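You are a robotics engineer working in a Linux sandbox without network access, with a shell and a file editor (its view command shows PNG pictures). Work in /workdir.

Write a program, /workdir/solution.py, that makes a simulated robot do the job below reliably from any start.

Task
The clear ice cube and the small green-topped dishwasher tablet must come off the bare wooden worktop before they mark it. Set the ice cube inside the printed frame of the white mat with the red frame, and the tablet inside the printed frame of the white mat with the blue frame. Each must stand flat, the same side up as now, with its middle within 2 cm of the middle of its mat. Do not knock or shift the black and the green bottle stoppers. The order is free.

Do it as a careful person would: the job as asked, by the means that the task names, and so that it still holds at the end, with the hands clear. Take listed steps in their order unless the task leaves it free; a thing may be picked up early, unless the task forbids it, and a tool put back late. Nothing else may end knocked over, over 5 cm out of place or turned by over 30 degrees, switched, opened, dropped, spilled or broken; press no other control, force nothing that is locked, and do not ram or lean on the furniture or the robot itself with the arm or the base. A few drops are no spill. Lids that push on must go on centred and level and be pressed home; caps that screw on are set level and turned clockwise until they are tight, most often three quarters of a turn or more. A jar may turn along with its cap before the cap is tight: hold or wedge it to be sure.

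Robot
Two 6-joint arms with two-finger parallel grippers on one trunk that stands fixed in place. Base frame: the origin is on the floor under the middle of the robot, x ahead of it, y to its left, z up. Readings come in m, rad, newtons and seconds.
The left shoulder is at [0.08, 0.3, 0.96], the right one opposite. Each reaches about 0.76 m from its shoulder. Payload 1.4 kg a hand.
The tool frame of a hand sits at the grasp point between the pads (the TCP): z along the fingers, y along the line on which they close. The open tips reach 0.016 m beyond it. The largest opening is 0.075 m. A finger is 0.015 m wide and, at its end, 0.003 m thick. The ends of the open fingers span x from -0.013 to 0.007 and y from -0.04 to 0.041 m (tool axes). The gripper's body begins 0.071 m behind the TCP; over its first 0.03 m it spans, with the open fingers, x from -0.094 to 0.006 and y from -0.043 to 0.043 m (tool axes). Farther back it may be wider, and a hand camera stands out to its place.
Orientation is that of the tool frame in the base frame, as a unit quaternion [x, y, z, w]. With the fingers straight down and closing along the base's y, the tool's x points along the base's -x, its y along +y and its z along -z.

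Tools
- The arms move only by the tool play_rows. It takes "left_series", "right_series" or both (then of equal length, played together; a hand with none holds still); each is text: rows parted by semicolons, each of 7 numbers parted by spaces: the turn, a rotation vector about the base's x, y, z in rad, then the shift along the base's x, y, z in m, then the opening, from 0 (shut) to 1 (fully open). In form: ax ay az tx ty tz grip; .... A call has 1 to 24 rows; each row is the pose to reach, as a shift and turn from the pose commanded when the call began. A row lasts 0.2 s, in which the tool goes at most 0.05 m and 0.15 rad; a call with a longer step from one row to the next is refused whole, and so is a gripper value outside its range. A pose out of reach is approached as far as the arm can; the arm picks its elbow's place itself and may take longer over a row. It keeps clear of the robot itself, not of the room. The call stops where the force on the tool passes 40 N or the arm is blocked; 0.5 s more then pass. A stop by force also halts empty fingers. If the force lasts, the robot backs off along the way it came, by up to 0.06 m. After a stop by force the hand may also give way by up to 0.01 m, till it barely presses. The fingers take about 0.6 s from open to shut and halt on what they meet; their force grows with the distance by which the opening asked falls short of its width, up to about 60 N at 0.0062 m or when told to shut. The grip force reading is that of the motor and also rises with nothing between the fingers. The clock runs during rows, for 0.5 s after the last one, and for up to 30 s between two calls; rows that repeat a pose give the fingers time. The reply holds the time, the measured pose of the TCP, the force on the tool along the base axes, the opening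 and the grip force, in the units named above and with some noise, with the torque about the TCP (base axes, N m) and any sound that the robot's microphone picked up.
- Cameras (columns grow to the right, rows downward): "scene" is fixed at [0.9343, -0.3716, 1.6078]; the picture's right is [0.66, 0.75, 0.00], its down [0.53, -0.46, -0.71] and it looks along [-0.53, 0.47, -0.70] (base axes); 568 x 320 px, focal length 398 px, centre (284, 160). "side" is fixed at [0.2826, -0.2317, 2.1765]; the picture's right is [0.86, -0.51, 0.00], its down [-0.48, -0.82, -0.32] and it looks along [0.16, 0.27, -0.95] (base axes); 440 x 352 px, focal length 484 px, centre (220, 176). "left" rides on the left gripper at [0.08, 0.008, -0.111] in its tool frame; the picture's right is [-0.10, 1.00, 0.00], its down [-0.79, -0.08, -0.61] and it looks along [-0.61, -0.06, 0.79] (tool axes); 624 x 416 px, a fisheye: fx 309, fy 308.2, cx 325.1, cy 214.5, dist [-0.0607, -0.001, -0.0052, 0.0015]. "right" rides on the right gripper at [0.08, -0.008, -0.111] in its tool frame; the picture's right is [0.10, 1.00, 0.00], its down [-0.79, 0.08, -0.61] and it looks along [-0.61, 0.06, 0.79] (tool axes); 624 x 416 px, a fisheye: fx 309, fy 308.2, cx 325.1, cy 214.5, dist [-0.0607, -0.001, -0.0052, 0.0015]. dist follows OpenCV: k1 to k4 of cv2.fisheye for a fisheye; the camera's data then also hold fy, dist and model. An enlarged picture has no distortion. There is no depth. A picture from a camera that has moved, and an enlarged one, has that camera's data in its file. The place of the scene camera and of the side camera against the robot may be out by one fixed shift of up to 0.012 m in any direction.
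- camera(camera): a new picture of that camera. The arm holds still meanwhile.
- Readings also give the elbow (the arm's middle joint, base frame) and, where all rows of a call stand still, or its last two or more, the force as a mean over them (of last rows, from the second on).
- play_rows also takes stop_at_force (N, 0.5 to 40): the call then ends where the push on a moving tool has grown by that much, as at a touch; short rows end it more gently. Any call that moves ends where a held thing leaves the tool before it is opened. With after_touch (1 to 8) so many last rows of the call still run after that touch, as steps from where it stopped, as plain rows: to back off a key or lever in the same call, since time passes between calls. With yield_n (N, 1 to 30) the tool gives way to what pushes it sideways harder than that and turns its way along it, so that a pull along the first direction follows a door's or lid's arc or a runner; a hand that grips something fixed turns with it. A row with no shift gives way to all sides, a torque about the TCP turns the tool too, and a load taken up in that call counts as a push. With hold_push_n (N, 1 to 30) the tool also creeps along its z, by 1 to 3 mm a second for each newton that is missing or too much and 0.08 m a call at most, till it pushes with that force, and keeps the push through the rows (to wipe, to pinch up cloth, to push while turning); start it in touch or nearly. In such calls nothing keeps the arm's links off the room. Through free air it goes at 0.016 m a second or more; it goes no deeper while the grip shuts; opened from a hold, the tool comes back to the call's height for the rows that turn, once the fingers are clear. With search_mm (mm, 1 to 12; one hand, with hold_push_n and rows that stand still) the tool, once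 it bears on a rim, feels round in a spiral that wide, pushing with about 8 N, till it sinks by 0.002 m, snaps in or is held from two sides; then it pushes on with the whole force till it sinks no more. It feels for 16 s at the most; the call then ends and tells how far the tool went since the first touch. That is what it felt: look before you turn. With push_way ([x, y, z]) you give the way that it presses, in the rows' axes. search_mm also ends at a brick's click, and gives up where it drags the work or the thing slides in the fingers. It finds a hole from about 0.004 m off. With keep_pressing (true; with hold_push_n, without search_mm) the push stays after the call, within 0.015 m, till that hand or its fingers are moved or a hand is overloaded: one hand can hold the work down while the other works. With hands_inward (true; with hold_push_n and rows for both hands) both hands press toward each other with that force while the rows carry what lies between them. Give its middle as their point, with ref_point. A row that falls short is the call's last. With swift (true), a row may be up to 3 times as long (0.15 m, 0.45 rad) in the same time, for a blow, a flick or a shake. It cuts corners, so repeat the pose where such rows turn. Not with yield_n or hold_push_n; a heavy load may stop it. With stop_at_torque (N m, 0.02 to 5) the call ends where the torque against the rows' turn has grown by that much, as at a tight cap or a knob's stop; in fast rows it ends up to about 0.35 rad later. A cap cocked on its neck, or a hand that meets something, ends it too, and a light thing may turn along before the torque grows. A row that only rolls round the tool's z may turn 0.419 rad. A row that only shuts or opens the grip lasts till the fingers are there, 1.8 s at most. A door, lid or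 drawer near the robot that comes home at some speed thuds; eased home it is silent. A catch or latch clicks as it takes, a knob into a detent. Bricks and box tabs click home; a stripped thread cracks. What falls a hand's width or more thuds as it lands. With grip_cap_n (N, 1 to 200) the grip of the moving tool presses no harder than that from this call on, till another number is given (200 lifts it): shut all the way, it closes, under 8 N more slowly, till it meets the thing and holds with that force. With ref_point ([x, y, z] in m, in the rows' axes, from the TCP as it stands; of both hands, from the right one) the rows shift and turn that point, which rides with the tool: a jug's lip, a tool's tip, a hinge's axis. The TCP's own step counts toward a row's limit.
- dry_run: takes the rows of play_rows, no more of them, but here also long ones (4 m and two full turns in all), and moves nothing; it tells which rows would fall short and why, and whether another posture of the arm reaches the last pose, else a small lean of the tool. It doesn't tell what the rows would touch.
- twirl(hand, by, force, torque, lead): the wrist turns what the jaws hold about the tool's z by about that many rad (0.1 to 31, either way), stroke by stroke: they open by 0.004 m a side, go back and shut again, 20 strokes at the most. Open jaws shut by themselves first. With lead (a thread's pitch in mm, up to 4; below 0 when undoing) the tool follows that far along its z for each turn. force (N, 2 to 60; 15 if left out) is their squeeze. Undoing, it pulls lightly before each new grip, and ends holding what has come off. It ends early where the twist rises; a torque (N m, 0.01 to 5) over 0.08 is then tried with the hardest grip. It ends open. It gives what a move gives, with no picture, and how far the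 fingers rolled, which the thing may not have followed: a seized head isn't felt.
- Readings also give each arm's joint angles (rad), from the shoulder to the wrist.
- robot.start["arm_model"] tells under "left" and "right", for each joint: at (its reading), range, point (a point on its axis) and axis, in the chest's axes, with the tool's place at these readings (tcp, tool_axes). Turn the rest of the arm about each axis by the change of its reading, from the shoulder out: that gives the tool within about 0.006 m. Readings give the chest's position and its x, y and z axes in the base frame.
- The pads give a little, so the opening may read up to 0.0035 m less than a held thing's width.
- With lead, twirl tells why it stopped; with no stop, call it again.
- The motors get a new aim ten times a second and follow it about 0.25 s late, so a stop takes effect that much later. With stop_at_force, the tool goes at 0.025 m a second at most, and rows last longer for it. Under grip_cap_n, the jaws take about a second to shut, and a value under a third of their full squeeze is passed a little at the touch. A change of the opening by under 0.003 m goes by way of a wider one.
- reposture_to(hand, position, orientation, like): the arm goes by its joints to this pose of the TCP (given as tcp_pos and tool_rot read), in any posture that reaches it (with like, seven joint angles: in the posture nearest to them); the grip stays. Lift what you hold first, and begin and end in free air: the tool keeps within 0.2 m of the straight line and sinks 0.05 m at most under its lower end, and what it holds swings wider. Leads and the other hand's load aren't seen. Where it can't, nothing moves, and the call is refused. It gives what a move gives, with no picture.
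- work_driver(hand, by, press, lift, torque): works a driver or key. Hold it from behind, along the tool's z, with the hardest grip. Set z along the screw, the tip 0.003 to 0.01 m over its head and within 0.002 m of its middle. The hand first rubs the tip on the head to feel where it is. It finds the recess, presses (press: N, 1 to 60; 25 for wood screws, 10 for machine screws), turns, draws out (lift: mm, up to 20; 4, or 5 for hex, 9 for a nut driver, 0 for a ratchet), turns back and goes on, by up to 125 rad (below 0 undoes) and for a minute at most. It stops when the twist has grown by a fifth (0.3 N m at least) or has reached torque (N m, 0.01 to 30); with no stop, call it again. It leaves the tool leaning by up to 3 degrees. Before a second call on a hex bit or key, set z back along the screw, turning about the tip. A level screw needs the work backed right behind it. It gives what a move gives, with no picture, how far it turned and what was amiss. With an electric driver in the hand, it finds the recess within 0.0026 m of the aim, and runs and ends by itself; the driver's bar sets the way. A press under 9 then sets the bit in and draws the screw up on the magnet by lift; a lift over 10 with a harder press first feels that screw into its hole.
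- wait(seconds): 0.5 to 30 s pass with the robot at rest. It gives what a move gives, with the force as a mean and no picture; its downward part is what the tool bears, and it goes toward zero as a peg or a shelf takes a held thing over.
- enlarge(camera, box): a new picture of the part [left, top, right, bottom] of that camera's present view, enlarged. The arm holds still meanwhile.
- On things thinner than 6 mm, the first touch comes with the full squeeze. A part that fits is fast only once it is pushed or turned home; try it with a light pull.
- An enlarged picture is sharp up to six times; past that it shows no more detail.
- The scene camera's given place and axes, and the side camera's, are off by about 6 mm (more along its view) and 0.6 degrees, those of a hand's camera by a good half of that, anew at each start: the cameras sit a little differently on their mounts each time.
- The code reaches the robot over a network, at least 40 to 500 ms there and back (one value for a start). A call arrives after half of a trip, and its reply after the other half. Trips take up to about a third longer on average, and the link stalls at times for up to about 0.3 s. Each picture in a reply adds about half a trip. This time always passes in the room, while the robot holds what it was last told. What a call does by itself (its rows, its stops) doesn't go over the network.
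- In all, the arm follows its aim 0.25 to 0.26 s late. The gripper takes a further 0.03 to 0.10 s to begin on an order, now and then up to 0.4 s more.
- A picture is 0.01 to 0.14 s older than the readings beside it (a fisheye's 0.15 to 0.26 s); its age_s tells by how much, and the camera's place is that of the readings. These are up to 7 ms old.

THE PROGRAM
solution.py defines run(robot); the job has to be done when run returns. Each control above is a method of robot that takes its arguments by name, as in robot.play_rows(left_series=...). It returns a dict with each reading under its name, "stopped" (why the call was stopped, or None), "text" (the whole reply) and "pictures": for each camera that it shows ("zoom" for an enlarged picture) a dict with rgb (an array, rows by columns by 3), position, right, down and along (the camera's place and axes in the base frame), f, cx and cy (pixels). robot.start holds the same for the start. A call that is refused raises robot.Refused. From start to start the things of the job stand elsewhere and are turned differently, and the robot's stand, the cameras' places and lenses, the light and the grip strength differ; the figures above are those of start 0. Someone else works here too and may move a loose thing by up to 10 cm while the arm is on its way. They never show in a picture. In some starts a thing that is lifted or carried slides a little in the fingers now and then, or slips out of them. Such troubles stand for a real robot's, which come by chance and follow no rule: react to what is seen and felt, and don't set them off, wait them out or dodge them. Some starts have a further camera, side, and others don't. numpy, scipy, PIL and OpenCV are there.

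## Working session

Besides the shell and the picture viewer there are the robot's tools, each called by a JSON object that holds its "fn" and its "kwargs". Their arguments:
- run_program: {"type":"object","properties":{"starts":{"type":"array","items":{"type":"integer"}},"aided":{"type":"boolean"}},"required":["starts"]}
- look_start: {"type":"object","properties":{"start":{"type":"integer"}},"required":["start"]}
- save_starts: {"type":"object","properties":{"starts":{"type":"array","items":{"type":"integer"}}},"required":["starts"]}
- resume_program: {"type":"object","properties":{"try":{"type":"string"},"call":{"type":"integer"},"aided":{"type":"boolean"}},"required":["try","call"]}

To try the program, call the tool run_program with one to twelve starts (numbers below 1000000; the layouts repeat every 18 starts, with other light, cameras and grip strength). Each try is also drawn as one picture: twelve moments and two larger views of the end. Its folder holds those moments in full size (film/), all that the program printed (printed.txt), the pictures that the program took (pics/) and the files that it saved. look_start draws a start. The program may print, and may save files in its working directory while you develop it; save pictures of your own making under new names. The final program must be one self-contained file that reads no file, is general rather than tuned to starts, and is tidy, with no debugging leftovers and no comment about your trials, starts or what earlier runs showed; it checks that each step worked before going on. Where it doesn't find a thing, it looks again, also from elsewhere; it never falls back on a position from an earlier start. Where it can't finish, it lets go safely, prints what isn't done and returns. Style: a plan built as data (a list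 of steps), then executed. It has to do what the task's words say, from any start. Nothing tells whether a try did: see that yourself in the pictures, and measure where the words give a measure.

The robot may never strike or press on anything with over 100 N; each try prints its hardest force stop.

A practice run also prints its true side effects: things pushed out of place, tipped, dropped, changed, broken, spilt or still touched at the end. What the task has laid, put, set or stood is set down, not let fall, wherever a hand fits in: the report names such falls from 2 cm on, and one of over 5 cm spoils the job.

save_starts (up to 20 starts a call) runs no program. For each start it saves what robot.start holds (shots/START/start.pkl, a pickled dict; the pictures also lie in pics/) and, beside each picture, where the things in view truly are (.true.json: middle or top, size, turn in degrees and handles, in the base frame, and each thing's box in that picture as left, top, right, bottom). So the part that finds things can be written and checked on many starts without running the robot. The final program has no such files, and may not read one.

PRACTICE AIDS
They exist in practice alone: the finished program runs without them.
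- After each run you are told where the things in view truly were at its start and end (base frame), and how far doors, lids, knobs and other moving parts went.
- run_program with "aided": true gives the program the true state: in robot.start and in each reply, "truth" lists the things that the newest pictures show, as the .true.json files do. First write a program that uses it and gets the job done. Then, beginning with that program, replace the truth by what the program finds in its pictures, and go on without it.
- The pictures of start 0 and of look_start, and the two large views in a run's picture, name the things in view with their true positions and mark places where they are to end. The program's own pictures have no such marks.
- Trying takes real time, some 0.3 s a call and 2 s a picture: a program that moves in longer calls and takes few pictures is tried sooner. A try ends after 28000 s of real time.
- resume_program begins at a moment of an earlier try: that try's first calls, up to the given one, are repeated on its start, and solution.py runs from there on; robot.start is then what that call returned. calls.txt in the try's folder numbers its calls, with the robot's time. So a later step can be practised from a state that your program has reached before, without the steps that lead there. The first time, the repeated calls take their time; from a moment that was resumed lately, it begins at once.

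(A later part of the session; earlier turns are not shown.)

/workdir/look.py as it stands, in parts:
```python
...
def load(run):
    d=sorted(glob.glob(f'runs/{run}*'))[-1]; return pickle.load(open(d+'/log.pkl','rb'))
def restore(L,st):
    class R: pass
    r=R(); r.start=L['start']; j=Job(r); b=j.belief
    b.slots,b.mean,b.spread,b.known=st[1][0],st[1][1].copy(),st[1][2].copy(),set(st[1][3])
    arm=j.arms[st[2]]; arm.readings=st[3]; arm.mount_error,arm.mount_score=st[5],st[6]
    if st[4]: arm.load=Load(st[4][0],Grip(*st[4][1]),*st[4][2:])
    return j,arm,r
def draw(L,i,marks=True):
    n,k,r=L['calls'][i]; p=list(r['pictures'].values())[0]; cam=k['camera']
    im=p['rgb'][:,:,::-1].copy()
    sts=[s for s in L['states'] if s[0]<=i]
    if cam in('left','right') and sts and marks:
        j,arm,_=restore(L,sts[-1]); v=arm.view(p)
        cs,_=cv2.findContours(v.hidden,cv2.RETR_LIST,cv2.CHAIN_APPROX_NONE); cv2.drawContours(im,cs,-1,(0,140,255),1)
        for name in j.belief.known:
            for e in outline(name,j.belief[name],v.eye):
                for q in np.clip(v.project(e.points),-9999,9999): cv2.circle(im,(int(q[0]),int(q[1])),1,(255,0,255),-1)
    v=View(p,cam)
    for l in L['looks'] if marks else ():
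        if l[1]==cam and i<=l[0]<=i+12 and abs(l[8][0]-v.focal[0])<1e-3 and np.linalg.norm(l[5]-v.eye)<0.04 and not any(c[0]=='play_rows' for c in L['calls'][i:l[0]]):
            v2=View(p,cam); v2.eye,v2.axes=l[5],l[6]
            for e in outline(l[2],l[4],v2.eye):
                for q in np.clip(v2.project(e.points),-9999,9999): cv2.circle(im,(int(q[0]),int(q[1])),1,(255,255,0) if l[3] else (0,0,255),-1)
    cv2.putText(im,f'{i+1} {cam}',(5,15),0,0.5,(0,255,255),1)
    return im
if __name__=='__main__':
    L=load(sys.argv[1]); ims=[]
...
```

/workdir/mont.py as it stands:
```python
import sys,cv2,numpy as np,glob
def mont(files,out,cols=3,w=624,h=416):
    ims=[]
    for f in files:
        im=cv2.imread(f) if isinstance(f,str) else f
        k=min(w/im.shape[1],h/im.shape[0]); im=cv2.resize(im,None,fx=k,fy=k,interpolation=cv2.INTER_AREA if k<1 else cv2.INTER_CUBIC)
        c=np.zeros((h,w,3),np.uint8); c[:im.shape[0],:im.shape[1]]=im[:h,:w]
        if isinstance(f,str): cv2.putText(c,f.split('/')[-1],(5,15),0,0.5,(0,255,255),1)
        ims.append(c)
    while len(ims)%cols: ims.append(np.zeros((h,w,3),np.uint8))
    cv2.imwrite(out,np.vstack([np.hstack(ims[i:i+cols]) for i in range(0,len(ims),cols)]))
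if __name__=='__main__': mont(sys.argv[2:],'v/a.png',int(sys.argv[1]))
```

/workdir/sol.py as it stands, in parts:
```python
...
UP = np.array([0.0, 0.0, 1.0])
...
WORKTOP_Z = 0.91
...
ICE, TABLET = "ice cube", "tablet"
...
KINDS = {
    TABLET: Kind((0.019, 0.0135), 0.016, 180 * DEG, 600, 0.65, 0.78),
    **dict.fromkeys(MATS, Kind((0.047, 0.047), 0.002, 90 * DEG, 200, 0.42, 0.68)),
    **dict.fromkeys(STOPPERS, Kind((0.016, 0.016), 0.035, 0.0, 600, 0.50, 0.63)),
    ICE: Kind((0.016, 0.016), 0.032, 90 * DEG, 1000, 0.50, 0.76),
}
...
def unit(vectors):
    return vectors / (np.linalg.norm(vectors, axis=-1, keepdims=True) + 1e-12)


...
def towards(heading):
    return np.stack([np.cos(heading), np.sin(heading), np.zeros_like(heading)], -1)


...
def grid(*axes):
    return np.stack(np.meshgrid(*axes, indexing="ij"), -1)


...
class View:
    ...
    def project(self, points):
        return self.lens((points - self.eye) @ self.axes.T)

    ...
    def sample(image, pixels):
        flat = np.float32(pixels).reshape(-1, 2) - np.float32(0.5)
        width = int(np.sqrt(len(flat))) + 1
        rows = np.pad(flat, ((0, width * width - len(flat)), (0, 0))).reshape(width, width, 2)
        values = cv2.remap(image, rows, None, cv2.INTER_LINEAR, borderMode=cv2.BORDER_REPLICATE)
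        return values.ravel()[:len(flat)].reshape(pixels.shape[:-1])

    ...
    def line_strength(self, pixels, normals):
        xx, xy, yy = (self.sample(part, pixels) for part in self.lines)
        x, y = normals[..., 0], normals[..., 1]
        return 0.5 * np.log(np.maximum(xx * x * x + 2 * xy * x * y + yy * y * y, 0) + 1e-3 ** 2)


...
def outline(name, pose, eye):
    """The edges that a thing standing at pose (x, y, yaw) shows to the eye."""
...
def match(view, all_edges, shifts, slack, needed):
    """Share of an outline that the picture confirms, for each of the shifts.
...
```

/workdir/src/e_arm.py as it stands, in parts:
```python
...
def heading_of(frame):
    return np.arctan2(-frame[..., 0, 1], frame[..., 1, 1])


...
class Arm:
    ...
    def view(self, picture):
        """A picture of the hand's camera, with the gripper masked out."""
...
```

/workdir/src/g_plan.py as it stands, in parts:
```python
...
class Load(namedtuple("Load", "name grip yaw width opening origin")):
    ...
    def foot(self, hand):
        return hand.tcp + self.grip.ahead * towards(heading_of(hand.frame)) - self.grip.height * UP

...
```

View /workdir/v/a.png

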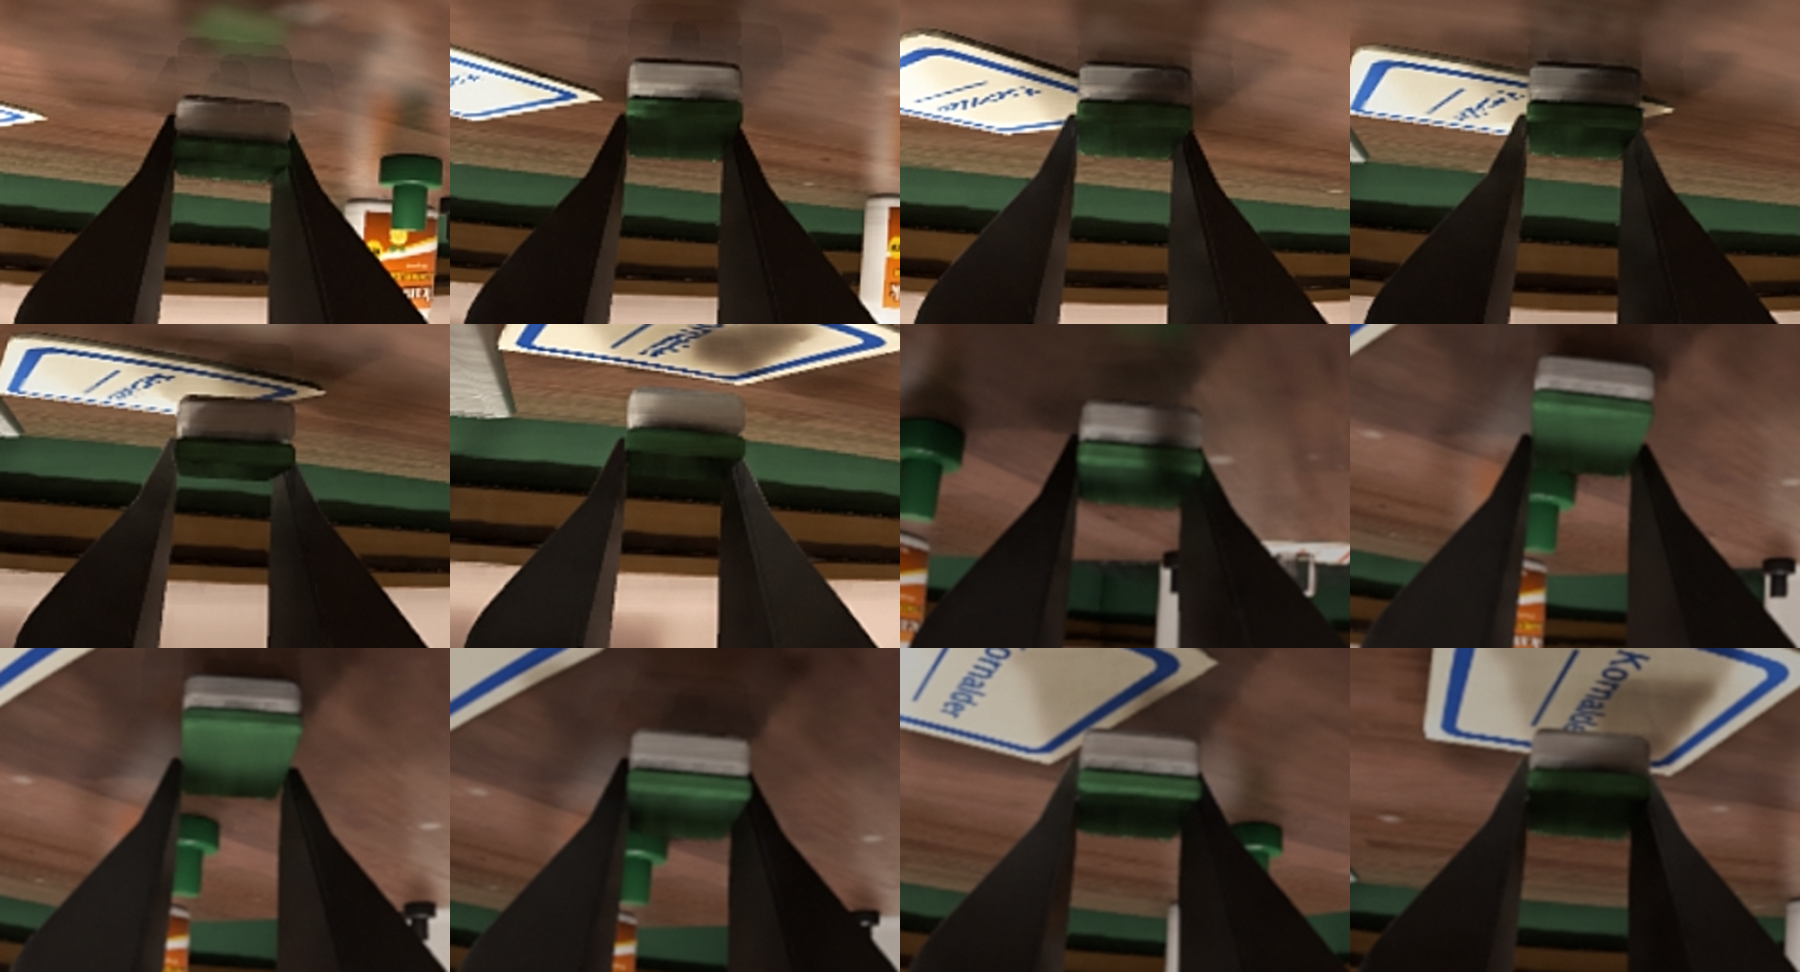

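```bash
cd /workdir && grep -E "slide|SETB|grip|^pick" runs/012_start10/dev.txt runs/012_start8/dev.txt | cut -c15-120; python3 - <<'E'
from look import *
ims=[]
for run,cs in (('012_start0',(28,31,35,38,41,44)),('012_start9',(31,34,37)),('012_start8',(25,28,31)),('012_start5',(33,36)),('012_start4',(33,))):
    L=load(run)
    for c in cs:
        while L['calls'][c-1][0]!='enlarge': c-=1
        ims.append(draw(L,c-1,False))
mont(ims,'v/a.png',5,360,360)
E
```

```text
10/dev.txt:pick_up ['right', 'ice cube', ''] cost 0.03 lean 42 h 23 ah 5 tw 0 op 58
10/dev.txt:SETBACK the ice cube is not where it was
10/dev.txt:pick_up ['right', 'tablet', ''] cost 0.53 lean 38 h 20 ah 4 tw 270 op 64
10/dev.txt:      grip w37.6 f16.3 z18.2 F[1 2 2]
10/dev.txt:    slide #41 [0.0] lift 16 true [0.1] ah [-5.9] tilt 0 z 16 f17.5
10/dev.txt:    slide #43 [0.0] lift 19 true [-0.5] ah [-6.5] tilt 1 z 19 f16.8
10/dev.txt:    slide #45 [-0.5] lift 16 true [-1.3] ah [-5.5] tilt 1 z 17 f17.0
10/dev.txt:    slide #47 [-0.5] lift 20 true [-0.9] ah [-3.9] tilt 2 z 21 f17.1
10/dev.txt:      grip w64.0 f0.0 z18.6 F[-4 -2 1]
10/dev.txt:pick_up ['right', 'ice cube', ''] cost 2.44 lean 58 h 31 ah 6 tw -8 op 58
10/dev.txt:      grip w31.7 f16.7 z29.5 F[-1 -1 1]
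10/dev.txt:SETBACK the right arm was stopped: stopped in row 6 (right hand): the held thing left the tool;
10/dev.txt:SETBACK the ice cube slipped out of the fingers
10/dev.txt:      grip w57.7 f0.1 z51.7 F[2 2 1]
10/dev.txt:pick_up ['right', 'ice cube', ''] cost 1.76 lean 56 h 26 ah 6 tw 0 op 58
10/dev.txt:SETBACK the hand doesn't get down to the ice cube
10/dev.txt:pick_up ['right', 'ice cube', ''] cost 2.23 lean 58 h 31 ah 6 tw 0 op 58
10/dev.txt:      grip w31.6 f17.5 z36.2 F[-3 -0 0]
10/dev.txt:    slide #117 [0.0] lift 11 true [0.7] ah [0.4] tilt 1 z 10 f17.6
10/dev.txt:    slide #121 [2.0] lift 22 true [-1.0] ah [1.3] tilt 2 z 23 f17.5
10/dev.txt:    slide #124 [-1.5] lift 20 true [-3.9] ah [3.9] tilt 1 z 24 f17.2
10/dev.txt:    slide #127 [-2.0] lift 20 true [-2.8] ah [1.9] tilt 1 z 23 f17.3
10/dev.txt:    slide #130 [-1.5] lift 18 true [-2.7] ah [3.3] tilt 2 z 21 f17.2
10/dev.txt:      grip w58.3 f0.1 z34.2 F[-3 -2 0]
8/dev.txt:pick_up ['right', 'ice cube', ''] cost 0.01 lean 36 h 23 ah 4 tw 270 op 58
8/dev.txt:      grip w31.9 f15.6 z19.7 F[2 0 -0]
8/dev.txt:    slide #22 [-0.5] lift 13 true [0.3] ah [2.2] tilt 1 z 13 f16.1
8/dev.txt:    slide #25 [-0.5] lift 15 true [-0.1] ah [2.2] tilt 0 z 15 f15.8
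8/dev.txt:    slide #28 [-6.0] lift 17 true [-1.1] ah [4.6] tilt 0 z 18 f16.3
8/dev.txt:    slide #31 [0.0] lift 18 true [6.0] ah [4.3] tilt 1 z 12 f16.3
8/dev.txt:    slide #34 [0.5] lift 20 true [5.5] ah [5.2] tilt 1 z 14 f15.9
8/dev.txt:      grip w57.7 f0.0 z21.0 F[-0 -1 0]
8/dev.txt:pick_up ['right', 'tablet', ''] cost 0.30 lean 38 h 20 ah 4 tw 270 op 64
8/dev.txt:      grip w37.9 f16.3 z19.8 F[-2 -1 0]
8/dev.txt:    slide #59 [-1.0] lift 17 true [-0.5] ah [3.0] tilt 0 z 18 f15.9
8/dev.txt:SETBACK the tablet slipped out of the fingers
8/dev.txt:SETBACK the tablet slipped out of the fingers
8/dev.txt:      grip w64.3 f0.0 z43.0 F[-3 2 -1]
8/dev.txt:pick_up ['right', 'tablet', ''] cost 0.32 lean 38 h 20 ah 4 tw 270 op 64
8/dev.txt:      grip w37.6 f15.7 z17.7 F[-5 -0 1]
8/dev.txt:    slide #74 [-0.5] lift 16 true [0.1] ah [4.0] tilt 0 z 16 f16.3
8/dev.txt:    slide #76 [-0.5] lift 20 true [-0.6] ah [3.5] tilt 1 z 21 f15.7
8/dev.txt:    slide #78 [-0.5] lift 20 true [-0.4] ah [4.6] tilt 0 z 20 f16.0
8/dev.txt:    slide #80 [-0.5] lift 20 true [0.0] ah [4.2] tilt 1 z 20 f16.1
8/dev.txt:      grip w63.6 f0.0 z18.7 F[-1 1 2]
```

View /workdir/v/a.png

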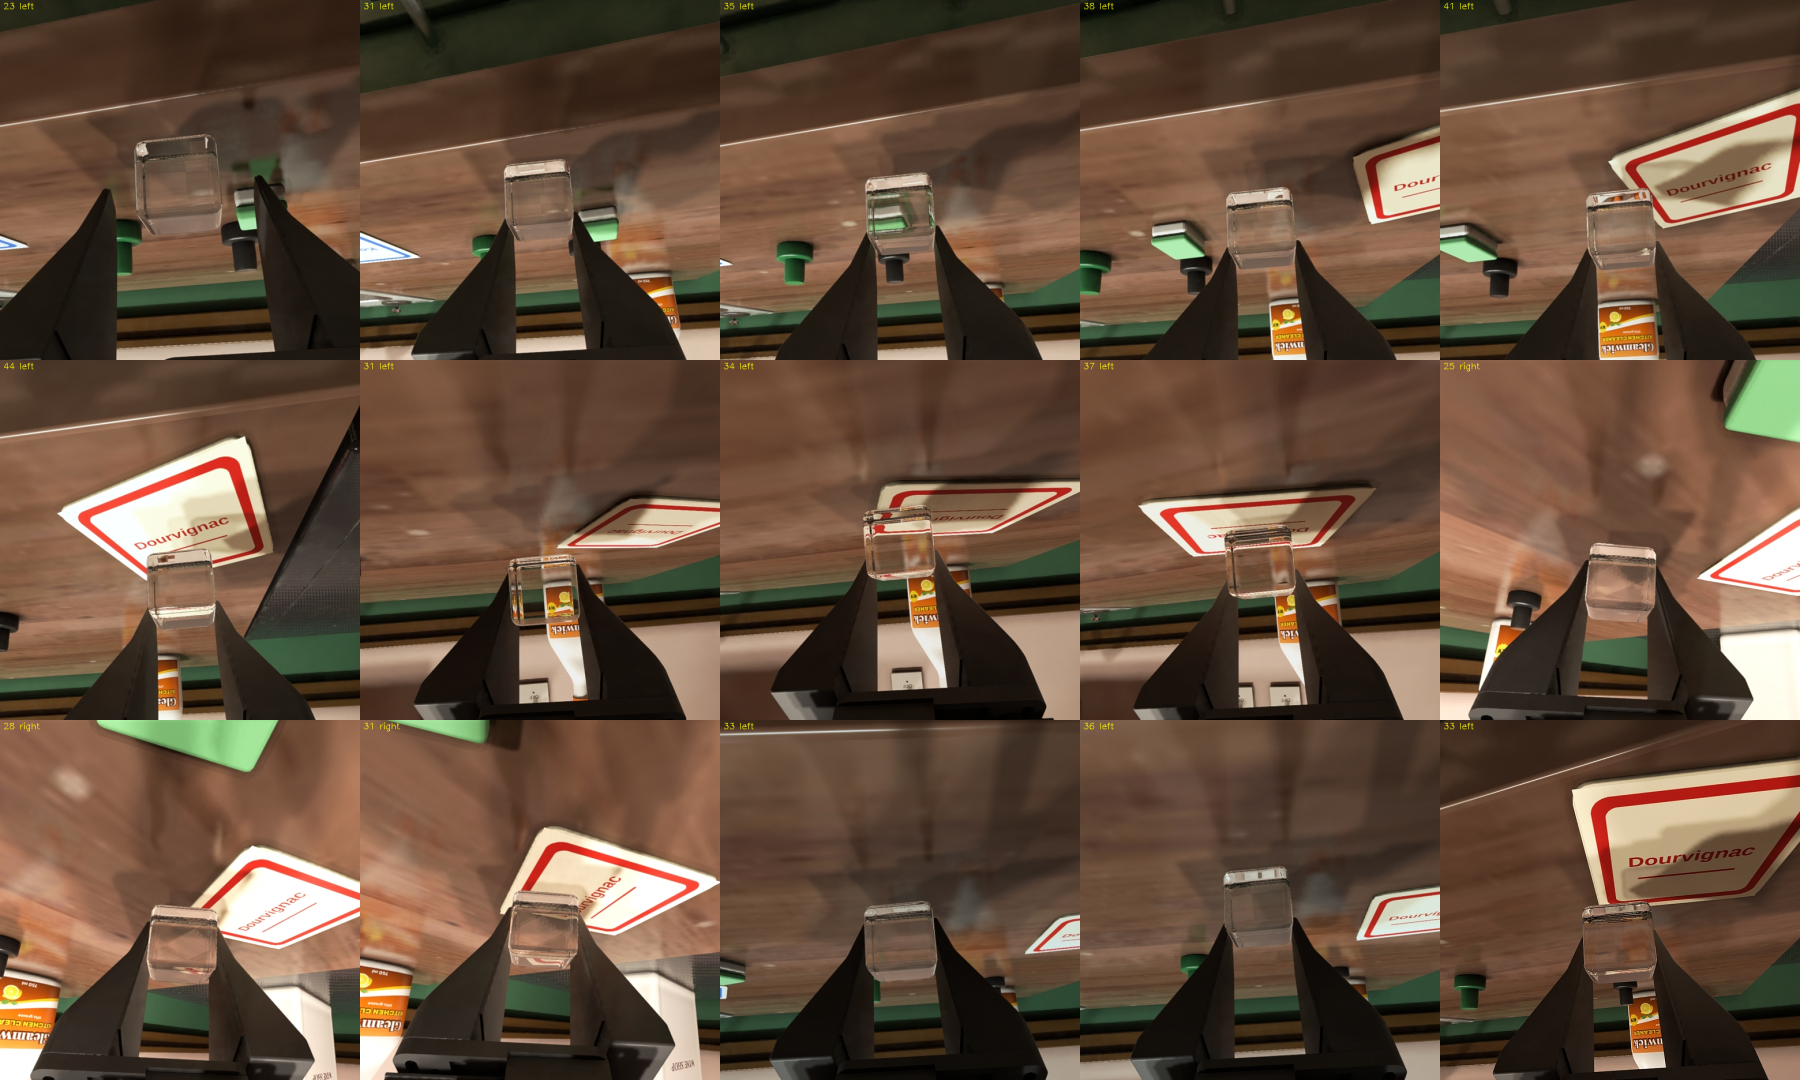

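```bash
cd /workdir && cat > t_hand.py <<'E'
from look import *
def samples(runs):
    out=[]
    for d in runs:
        L=load(d.split('/')[-1]); key=None
        for st in L['states']:
            if not st[4] or isinstance(st[7],str): continue
            j,arm,_=restore(L,st); i=st[0]-1; load_=arm.load
            n,k,r=L['calls'][i]
            if n=='play_rows': continue
            t=[t for t in r['truth'] if t['name'].split()[-1]==load_.name.split()[-1]]
            if not t: continue
            if key!=tuple(load_.origin): key=tuple(load_.origin); first=load_; idx=0
            arm.load=first; idx+=1
            v=arm.view(list(r['pictures'].values())[0]); pose=arm.pose; foot=first.foot(pose)
            vn=arm.view(list(L['calls'][i-(n=='enlarge')][2]['pictures'].values())[0])
            true=foot[2]+KINDS[first.name].height/2-t[0]['centre'][2]
            out.append(dict(d=d,i=i+1,load=first,pose=pose,view=v,native=vn,true=true,idx=idx,tilt=t[0]['tilt']))
    return out
def face(s,hs,ws):
    load_,pose=s['load'],s['pose']; ahead=towards(heading_of(pose.frame))
    half=KINDS[load_.name].half[round(load_.yaw/(np.pi/2))%2]
    return load_.foot(pose)-half*ahead+grid(hs,ws)@[UP,pose.frame[:,1]]
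if __name__=='__main__':
    S=samples(sorted(glob.glob('runs/012_*'))); 
    for name in (ICE,TABLET):
        ims=[]
        for s in S:
            if s['load'].name!=name: continue
            px=s['view'].project(face(s,np.arange(0.04,-0.016,-0.0003)-s['true'],np.arange(-0.0135,0.0135,0.0003)))
            im=np.stack([s['view'].sample(np.ascontiguousarray(s['view'].rgb[...,c]),px) for c in (2,1,0)],-1); im=np.uint8(np.clip(im*1.4,0,255))
            cv2.putText(im,f"{s['d'].split('start')[1]}/{s['i']} {s['true']*1e3:.0f}",(2,10),0,0.38,(0,255,255),1); im[133,:6]=(255,0,255); ims.append(im)
        mont(ims,f'v/{name[:3]}.png',19,92,188)
    cv2.imwrite('v/a.png',np.vstack([cv2.imread('v/ice.png'),cv2.imread('v/tab.png')]))
E
python3 t_hand.py && echo ok
```

```text
ok
```

View /workdir/v/a.png

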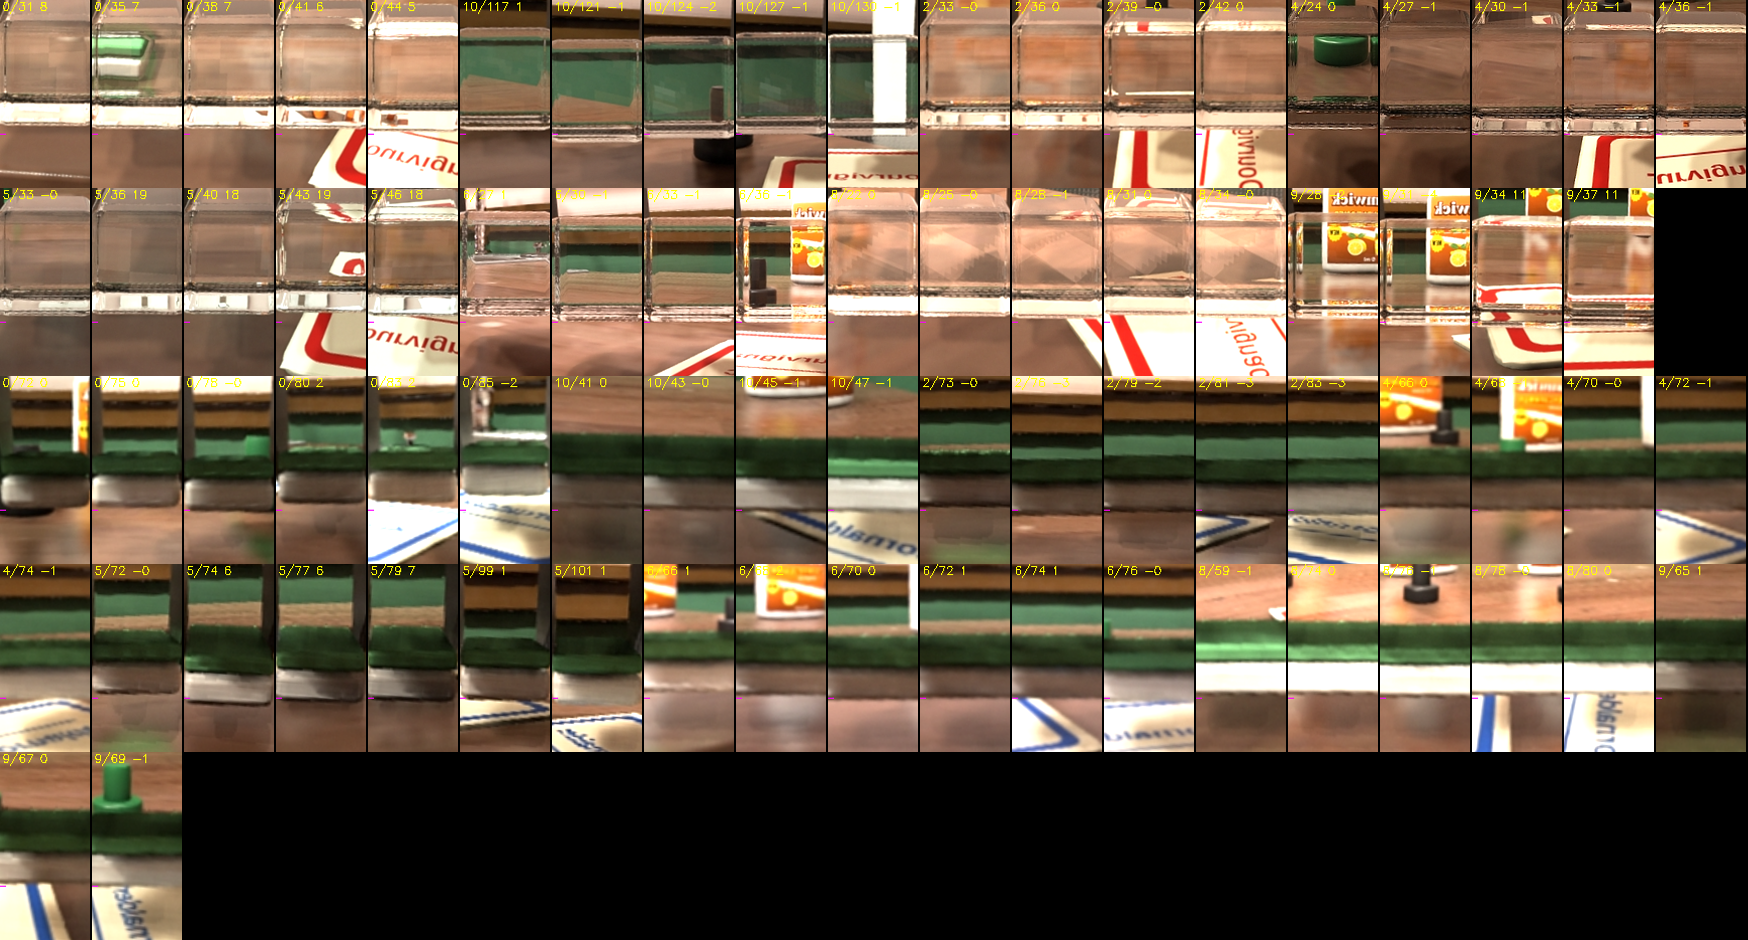

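```bash
cd /workdir && cat > t_hand2.py <<'E'
from t_hand import *
np.set_printoptions(precision=1,suppress=True,linewidth=220)
S=samples(sorted(glob.glob('runs/01[2-9]_*'))+['runs/011_start7'])
def est(s,q,bands,mode):
    hs=np.arange(-0.04,0.025,0.0005); v=s['view']; px=v.project(face(s,hs,np.linspace(-0.0115,0.0115,24)))
    if s['load'].name==ICE:
        nrm=unit(px[1:2]-px[:1]); val=v.line_strength(px,nrm)
        prof=np.quantile(val,q,axis=1)
    else: prof=np.median(v.sample(v.green,px),1)
    sl=np.arange(-0.004,0.028,0.0005)
    sc=sum(w*np.interp(np.linspace(lo,hi,12)/1e3-sl[:,None],hs,prof).mean(1) for lo,hi,w in bands)
    b=sc.argmax(); far=np.abs(sl-sl[b])>0.004
    return sl[b]*1e3,sc[b],sc[b]-sc[far].max()
for name,opts in ((ICE,[(q,b) for q in (0.2,0.5) for b in ([(1,7,1),(-6,-1,-1)],[(1,7,1),(-6,-1,-.5),(10,18,-.5)],[(1,7,1),(-4,-1,-.7),(10,16,-.3)],[(.5,2,.5),(2,7,.5),(-4,-1,-.7),(10,16,-.3)])]),(TABLET,[(0,[(11,15,1),(2,9,-1)]),(0,[(10.5,13,1),(6,9,-1)])])):
    for q,b in opts:
        R=np.array([(*est(s,q,b,0),s['true']*1e3) for s in S if s['load'].name==name]); e=R[:,0]-R[:,3]
        print(name,q,b,'err',np.sort(e)[[0,1,2,3,len(e)//2,-4,-3,-2,-1]],'score',np.sort(R[:,1])[:3]*10,'margin',np.sort(R[:,2])[:4]*10)
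E
python3 t_hand2.py
```

```text
ice cube 0.2 [(1, 7, 1), (-6, -1, -1)] err [-3.  -3.  -2.5 -2.1 -0.  10.  15.  17.2 28.4] score [20.  21.5 21.9] margin [1.8 2.5 4.2 4.6]
ice cube 0.2 [(1, 7, 1), (-6, -1, -0.5), (10, 18, -0.5)] err [-5.6 -3.5 -3.5 -3.  -0.6  2.2  3.5  3.5 28.4] score [15.  16.4 16.5] margin [0.2 0.9 1.9 2. ]
ice cube 0.2 [(1, 7, 1), (-4, -1, -0.7), (10, 16, -0.3)] err [-3.5 -3.5 -3.  -2.6 -0.4  4.   4.9 16.2 18.2] score [16.4 17.4 18. ] margin [0.1 0.8 1.2 3. ]
ice cube 0.2 [(0.5, 2, 0.5), (2, 7, 0.5), (-4, -1, -0.7), (10, 16, -0.3)] err [-8.3 -3.5 -3.5 -3.  -0.5  3.5  4.   4.9  6.7] score [20.7 21.  21.3] margin [0.1 0.8 1.  1.6]
ice cube 0.5 [(1, 7, 1), (-6, -1, -1)] err [-3.  -3.  -2.5 -2.   0.1 15.7 17.2 19.5 28.4] score [17.8 19.5 20. ] margin [0.2 0.6 2.6 4.8]
ice cube 0.5 [(1, 7, 1), (-6, -1, -0.5), (10, 18, -0.5)] err [-7.1 -3.5 -3.5 -3.5 -0.4 19.  26.8 27.  28.4] score [12.1 13.8 14.7] margin [0.5 0.6 0.9 1.2]
ice cube 0.5 [(1, 7, 1), (-4, -1, -0.7), (10, 16, -0.3)] err [-8.6 -3.5 -3.  -3.   0.1 18.2 19.5 27.3 27.5] score [15.4 15.8 16. ] margin [0.3 0.5 0.6 0.6]
ice cube 0.5 [(0.5, 2, 0.5), (2, 7, 0.5), (-4, -1, -0.7), (10, 16, -0.3)] err [-8.6 -3.5 -3.5 -3.  -0.2 17.7 19.5 27.  27.3] score [15.5 19.6 19.7] margin [0.6 0.7 0.9 1.1]
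tablet 0 [(11, 15, 1), (2, 9, -1)] err [-2.1 -2.  -1.9 -1.9  0.1  1.6  1.7  2.3  2.9] score [1.4 1.5 1.6] margin [0.3 0.3 0.5 0.7]
tablet 0 [(10.5, 13, 1), (6, 9, -1)] err [-2.1 -2.  -1.9 -1.6 -0.   1.6  2.3  2.4 29.6] score [0.9 1.4 1.5] margin [0.  0.4 0.6 0.6]
```

```bash
cd /workdir && cat > t_hand2.py <<'E'
from t_hand import *
np.set_printoptions(precision=1,suppress=True,linewidth=220)
S=[s for s in samples(sorted(glob.glob('runs/01[2-9]_*'))+['runs/011_start7']) if s['load'].name==ICE]
sl=np.arange(-0.004,0.028,0.0005); hs=np.arange(-0.04,0.025,0.0005)
for s in S:
    v=s['view']; px=v.project(face(s,hs,np.linspace(-0.0115,0.0115,24))); s['val']=v.line_strength(px,unit(px[1:2]-px[:1]))
    px=v.project(face(s,hs,np.r_[np.linspace(-0.026,-0.019,6),np.linspace(0.019,0.026,6)])); s['out']=v.line_strength(px,unit(px[1:2]-px[:1]))
    l,pose=s['load'],s['pose']; lift=(l.foot(pose)[2]-WORKTOP_Z)*UP
    shifts = lift + grid(np.arange(-2, 3) * 0.0007, -sl) @ [pose.frame[:, 1], UP]
    s['ol']=match(v,outline(ICE,l.pose(pose),v.eye-lift),shifts.reshape(-1,3),0.6,0.45).reshape(-1,len(sl)).max(0)
def est(s,q,bands,k,o):
    prof=np.quantile(s['val'],q,axis=1); band=lambda p,lo,hi: np.interp(np.linspace(lo,hi,12)/1e3-sl[:,None],hs,p).mean(1)
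    sc=sum(w*band(prof,lo,hi) for lo,hi,w in bands)+k*s['ol']-o*band(s['out'].mean(1),0,5)
    b=sc.argmax(); far=np.abs(sl-sl[b])>0.006
    return sl[b]*1e3,sc[b],sc[b]-sc[far].max()
for q in (0.1,0.25):
  for b in ([(1,7,1),(-6,-1,-1)],[(1,7,1),(-5,-1,-.7),(10,16,-.3)]):
    for k,o in ((0,0.5),(1,0),(2,0),(3,0),(2,0.3)):
        R=np.array([(*est(s,q,b,k,o),s['true']*1e3) for s in S]); e=R[:,0]-R[:,3]
        print(q,len(b),k,o,'err',np.sort(e)[[0,1,2,3,len(e)//2,-4,-3,-2,-1]],'margin',np.sort(R[:,2])[:5]*10)
E
python3 t_hand2.py
```

```text
0.1 2 0 0.5 err [-3.  -3.  -3.  -2.1  0.1 11.  14.5 14.9 17.7] margin [0.5 2.1 2.4 3.2 3.9]
0.1 2 1 0 err [-2.6 -2.5 -2.5 -2.5 -0.   4.   4.4  9.4 17.2] margin [0.2 1.  4.7 5.2 7.3]
0.1 2 2 0 err [-2.5 -2.  -2.  -1.7 -0.1  3.5  4.   4.9 17.2] margin [ 2.4  2.5  2.7  7.1 10.7]
0.1 2 3 0 err [-2.5 -2.  -2.  -1.7 -0.1  3.5  4.9  5.  17.2] margin [ 0.1  4.9  6.4  9.  12.1]
0.1 2 2 0.3 err [-3.  -2.5 -2.  -1.7 -0.1  3.5  4.4  5.  17.2] margin [1.  3.8 4.5 5.2 7.2]
0.1 3 0 0.5 err [-3.5 -3.5 -3.5 -2.1 -0.4  4.   4.4  4.5 18.2] margin [1.4 2.7 3.8 3.8 5.2]
0.1 3 1 0 err [-3.  -3.  -3.  -2.6 -0.2  3.5  4.5  4.9  6.2] margin [1.3 1.7 4.1 4.4 6. ]
0.1 3 2 0 err [-3.  -2.6 -2.5 -2.5 -0.1  3.5  4.9  5.   6.2] margin [1.7 3.8 5.  6.2 7.4]
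0.1 3 3 0 err [-5.  -3.  -2.6 -2.5 -0.2  3.5  4.9  5.   6.2] margin [1.7 5.9 6.3 8.2 8.9]
0.1 3 2 0.3 err [-3.  -2.6 -2.5 -2.5 -0.2  3.5  4.9  5.   6.2] margin [0.5 2.2 5.4 6.6 7.4]
0.25 2 0 0.5 err [-3.  -3.  -3.  -2.1  0.1 10.5 15.  15.4 17.7] margin [1.6 4.2 5.5 6.7 9.5]
0.25 2 1 0 err [-2.6 -2.5 -2.5 -2.5 -0.  10.5 14.9 15.  17.2] margin [1.2 2.4 4.7 6.8 9.8]
0.25 2 2 0 err [-2.5 -2.  -2.  -1.7 -0.   5.   9.4 10.5 17.2] margin [0.9 2.4 2.6 4.4 7.2]
0.25 2 3 0 err [-2.5 -2.  -2.  -1.7 -0.   5.   9.4 10.5 17.2] margin [0.4 2.1 3.2 3.4 6.9]
0.25 2 2 0.3 err [-2.5 -2.5 -2.  -1.7 -0.  10.5 15.  15.4 17.2] margin [0.6 2.4 5.8 6.1 7.2]
0.25 3 0 0.5 err [-3.5 -3.  -3.  -2.1 -0.4 11.  15.  15.9 17.7] margin [0.4 1.  1.4 2.5 2.6]
0.25 3 1 0 err [-3.  -3.  -2.6 -2.5 -0.2  4.9  5.   6.2  9.4] margin [0.4 0.6 4.4 5.  5.6]
0.25 3 2 0 err [-3.  -2.6 -2.5 -2.  -0.1  3.5  4.9  5.   6.2] margin [2.8 3.1 6.5 6.5 6.7]
0.25 3 3 0 err [-5.5 -2.6 -2.5 -2.  -0.2  3.5  4.9  5.   6.2] margin [2.6 5.3 5.5 6.5 7.3]
0.25 3 2 0.3 err [-3.  -2.6 -2.5 -2.  -0.1  3.5  4.4  5.  17.7] margin [0.3 3.9 4.  4.6 6.8]
```

```bash
cd /workdir && grep -v mount runs/012_start10/dev.txt | awk '/^pick_up.*lean 58/{f=1} f' | head -62 | cut -c1-150; grep -B1 "SETBACK the ice cube is not where" runs/012_start*/dev.txt | grep look | cut -c1-260
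```

```text
pick_up ['right', 'ice cube', ''] cost 2.44 lean 58 h 31 ah 6 tw -8 op 58
      t85 move->[637 19 75] miss [-0.8 -3.3 7.9][0.2 -0.3 -0.4] F[-9 -5 -2] w59.7 
      t87 move->[637 19 75] miss [-1.6 -1.6 8.2][0.2 -0.1 0.1] F[5 3 1] w58.4 
      t89 move->[637 19 75] miss [-0.0 -0.3 4.7][0.0 -0.2 0.1] F[2 2 -0] w58.4 
    look e=[1.5 -2.4 -6.8][-1.5 -2.9 -0.8] #64: stop1 0.72 [2.5 -4.7]; ice e 0.79 [1.5 -4.1]-1
      t92 move->[653 26 37] miss [-2.4 -3.0 -2.8][-0.2 0.3 0.1] F[5 4 1] w58.4 
      t94 move->[653 26 37] miss [-0.5 0.0 -0.5][-0.5 0.9 0.1] F[-13 -7 -3] w58.4 
    look e=[1.5 -2.4 -6.8][-1.5 -2.9 -0.8] #68: tablt!REJ 0.02 [6.3 -3.1]0; table MISSED; blue- MISSED; stopp MISSED; ice e!REJ 0.68 [1.5 -4.1]-1; ice
      t98 move->[655 27 31] miss [1.2 2.0 3.0][0.8 -1.1 -0.1] F[4 2 1] w58.4 
      t100 move->[655 27 31] miss [-0.9 -1.4 -7.3][-1.0 1.0 -0.2] F[-2 -1 -1] w58.4 
      t102 move->[655 27 31] miss [-0.0 -1.1 6.8][0.3 -0.7 -0.3] F[4 3 1] w58.4 
      t103 move->[655 27 31] miss [2.0 0.5 3.8][0.2 -0.3 -0.0] F[-9 -4 -2] w58.4 
      grip w31.7 f16.7 z29.5 F[-1 -1 1]
      t109 move->[648 23 45] miss [1.3 2.6 11.9][0.9 -1.5 0.2] F[-7 -4 -4] w31.7 
SETBACK the right arm was stopped: stopped in row 6 (right hand): the held thing left the tool; the commanded pose is now the measured one
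put_aside ['right']
SETBACK the ice cube slipped out of the fingers
      grip w57.7 f0.1 z51.7 F[2 2 1]
      t116 move->[637 18 90] miss [-0.5 -1.0 -4.0][-0.2 0.6 -0.1] F[3 1 -0] w57.7 
    look e=[1.5 -4.8 -6.9][-1.4 -2.9 -0.8] #79: stop1 0.77 [2.4 -4.3]; ice e 0.76 [1.6 -3.9]-7
approach ['right', 'ice cube', '']
      t121 move->[618 4 111] miss [2.7 -0.6 -3.3][-0.0 -0.0 -0.1] F[3 2 -1] w74.9 
    look e=[1.2 -3.1 -7.1][-1.7 -2.9 -1.0] #82: stop1 0.82 [2.5 -4.1]; ice e 0.99 [2.9 -3.4]-2
      t124 move->[618 6 111] miss [0.5 0.8 -9.0][-0.3 0.4 0.1] F[-0 -0 1] w74.9 
pick_up ['right', 'ice cube', ''] cost 1.76 lean 56 h 26 ah 6 tw 0 op 58
      t127 move->[635 14 70] miss [-0.1 0.5 -5.5][-0.3 0.2 -0.1] F[-2 -0 1] w57.5 
      t129 move->[635 14 70] miss [-0.8 -1.8 2.4][0.2 -0.2 -0.2] F[2 1 2] w57.5 
    look e=[1.8 -5.5 -7.4][-1.7 -3.0 -0.8] #87: bluet 0.80 [4.0 -3.5]1; stop1 0.73 [2.2 -3.6]; ice e 0.63 [2.4 -3.8]-2
      t132 move->[649 20 32] miss [2.9 1.6 15.3][0.8 -1.4 -0.1] F[-3 -2 0] w57.5 
      t134 move->[649 20 32] miss [-1.3 -0.6 9.4][0.3 -0.5 0.3] F[6 3 2] w57.5 
      t136 move->[649 20 32] miss [-0.9 -0.6 -0.6][-0.2 0.3 -0.2] F[-9 -5 -2] w57.5 
    look e=[5.1 -6.5 -7.3][-1.8 -3.6 -0.5] #92: tablt 0.95 [7.0 -2.2]0; bluet 0.56 [3.2 -4.1]1; stop1!REJ 0.42 [2.4 -3.9]; stopp MISSED; ice e 0.91 [2
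      t139 move->[652 22 26] miss [-0.1 -0.1 -6.0][-0.7 0.9 -0.2] F[-6 -2 0] w57.5 
      t141 move->[652 22 26] miss [3.9 2.3 17.8][0.8 -1.6 0.2] F[2 0 -0] w57.6 
      t143 move->[652 22 26] miss [-0.4 -1.3 -17.6][-1.2 1.8 -0.2] F[-3 -2 2] w57.6 
      t144 move->[652 22 26] miss [9.7 4.5 33.9][2.3 -3.7 -0.1] F[4 2 -2] w57.8 
SETBACK the hand doesn't get down to the ice cube
approach ['right', 'ice cube', '']
      t147 move->[634 13 33] miss [-12.6 -5.9 -28.0][-3.0 5.2 0.0] F[-1 -2 1] w57.8 
      t148 move->[632 12 90] miss [4.3 2.1 17.3][1.3 -2.4 -0.1] F[11 6 1] w57.8 
      t150 move->[617 6 116] miss [-0.4 2.6 0.2][-0.2 0.3 0.0] F[-7 -5 -5] w74.8 
    look e=[3.9 -7.1 -8.2][-1.8 -3.9 -0.4] #101: stop1 0.82 [2.3 -3.9]; ice e 0.99 [2.6 -3.7]-2
      t154 move->[618 5 116] miss [1.7 -1.5 -10.9][-0.6 0.9 -0.1] F[-2 -2 -0] w74.8 
pick_up ['right', 'ice cube', ''] cost 2.23 lean 58 h 31 ah 6 tw 0 op 58
      t157 move->[634 13 75] miss [-1.7 -2.8 3.8][-0.2 0.1 -0.5] F[5 5 1] w57.5 
      t159 move->[634 13 75] miss [0.8 -0.3 0.6][0.2 -0.5 -0.2] F[2 1 -1] w57.5 
    look e=[4.6 -4.4 -8.2][-1.7 -3.9 -0.5] #106: stop1 0.71 [3.2 -3.9]; ice e 0.77 [2.9 -3.8]-1
      t162 move->[650 20 37] miss [1.5 -1.1 -4.7][-0.3 -0.1 0.0] F[-3 -1 0] w57.5 
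      t164 move->[650 20 37] miss [-0.4 -0.1 7.0][0.0 -0.1 -0.3] F[-0 0 1] w57.5 
      t166 move->[650 20 37] miss [1.1 -1.4 7.4][0.2 -0.2 -0.0] F[-0 -0 -0] w57.5 
    look e=[4.1 -5.0 -8.4][-1.8 -3.8 -0.5] #111: tablt!REJ 0.36 [7.0 -2.3]-0; table MISSED; bluet 0.28 [3.1 -4.0]1
      t168 move->[653 22 31] miss [-0.4 0.2 2.2][0.4 -0.7 0.1] F[5 3 1] w57.5 
      t170 move->[653 22 31] miss [0.8 0.1 -0.4][-0.1 -0.0 -0.3] F[-10 -6 -3] w57.5 
      grip w31.6 f17.5 z36.2 F[-3 -0 0]
      t176 move->[646 18 52] miss [1.0 0.1 5.4][0.4 -0.5 -0.0] F[1 0 -2] w31.6 
carry ['right', 'ice cube', '']
    slide #117 [0.0] lift 11 true [0.7] ah [0.4] tilt 1 z 10 f17.6
    look e=[3.4 -4.8 -7.2][-1.8 -3.8 -0.6] #117: tablt 0.96 [6.7 -2.6]0; bluet 0.58 [3.2 -4.0]0; stop1 0.65 [3.3 -3.6]
      t178 move->[646 19 54] miss [-1.5 -0.4 -2.7][-0.2 0.3 -0.0] F[1 1 -1] w31.6 
      t181 move->[597 17 54] miss [0.0 0.8 -4.0][-0.6 0.9 -0.2] F[-7 -4 -3] w31.6 
    slide #121 [2.0] lift 22 true [-1.0] ah [1.3] tilt 2 z 23 f17.5
    look e=[3.4 -4.8 -7.2][-1.8 -3.8 -0.6] #121: table MISSED; blue- MISSED; stopp MISSED
runs/012_start0/dev.txt-    look e=[3.6 -2.8 1.0][-2.9 -0.1 2.2] #12: tablt 0.97 [1.1 7.3]0; bluet 0.96 [0.4 4.3]0; stop1 0.99 [0.8 4.5]; stop2 0.92 [1.8 6.1]; ice c MISSED; ice e* 0.77 [-0.8 3.5]-1
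runs/012_start10/dev.txt-    look e=[-4.0 -2.4 -3.9][0.5 -2.2 0.2] #28: red-t 0.59 [0.2 -11.3]-1; bluet 0.98 [6.3 -5.7]-0; stop1 0.79 [6.2 -8.6]; ice c MISSED; ice e* 0.95 [4.5 -8.1]-1
runs/012_start5/dev.txt-    look e=[-1.2 -3.9 -2.2][0.4 -1.3 0.8] #17: tablt 0.95 [3.3 -0.7]-0; red-t 0.89 [4.1 -0.9]-0; stop1 0.96 [3.8 -0.3]; ice c MISSED; ice e* 0.72 [1.7 -1.1]-3
```

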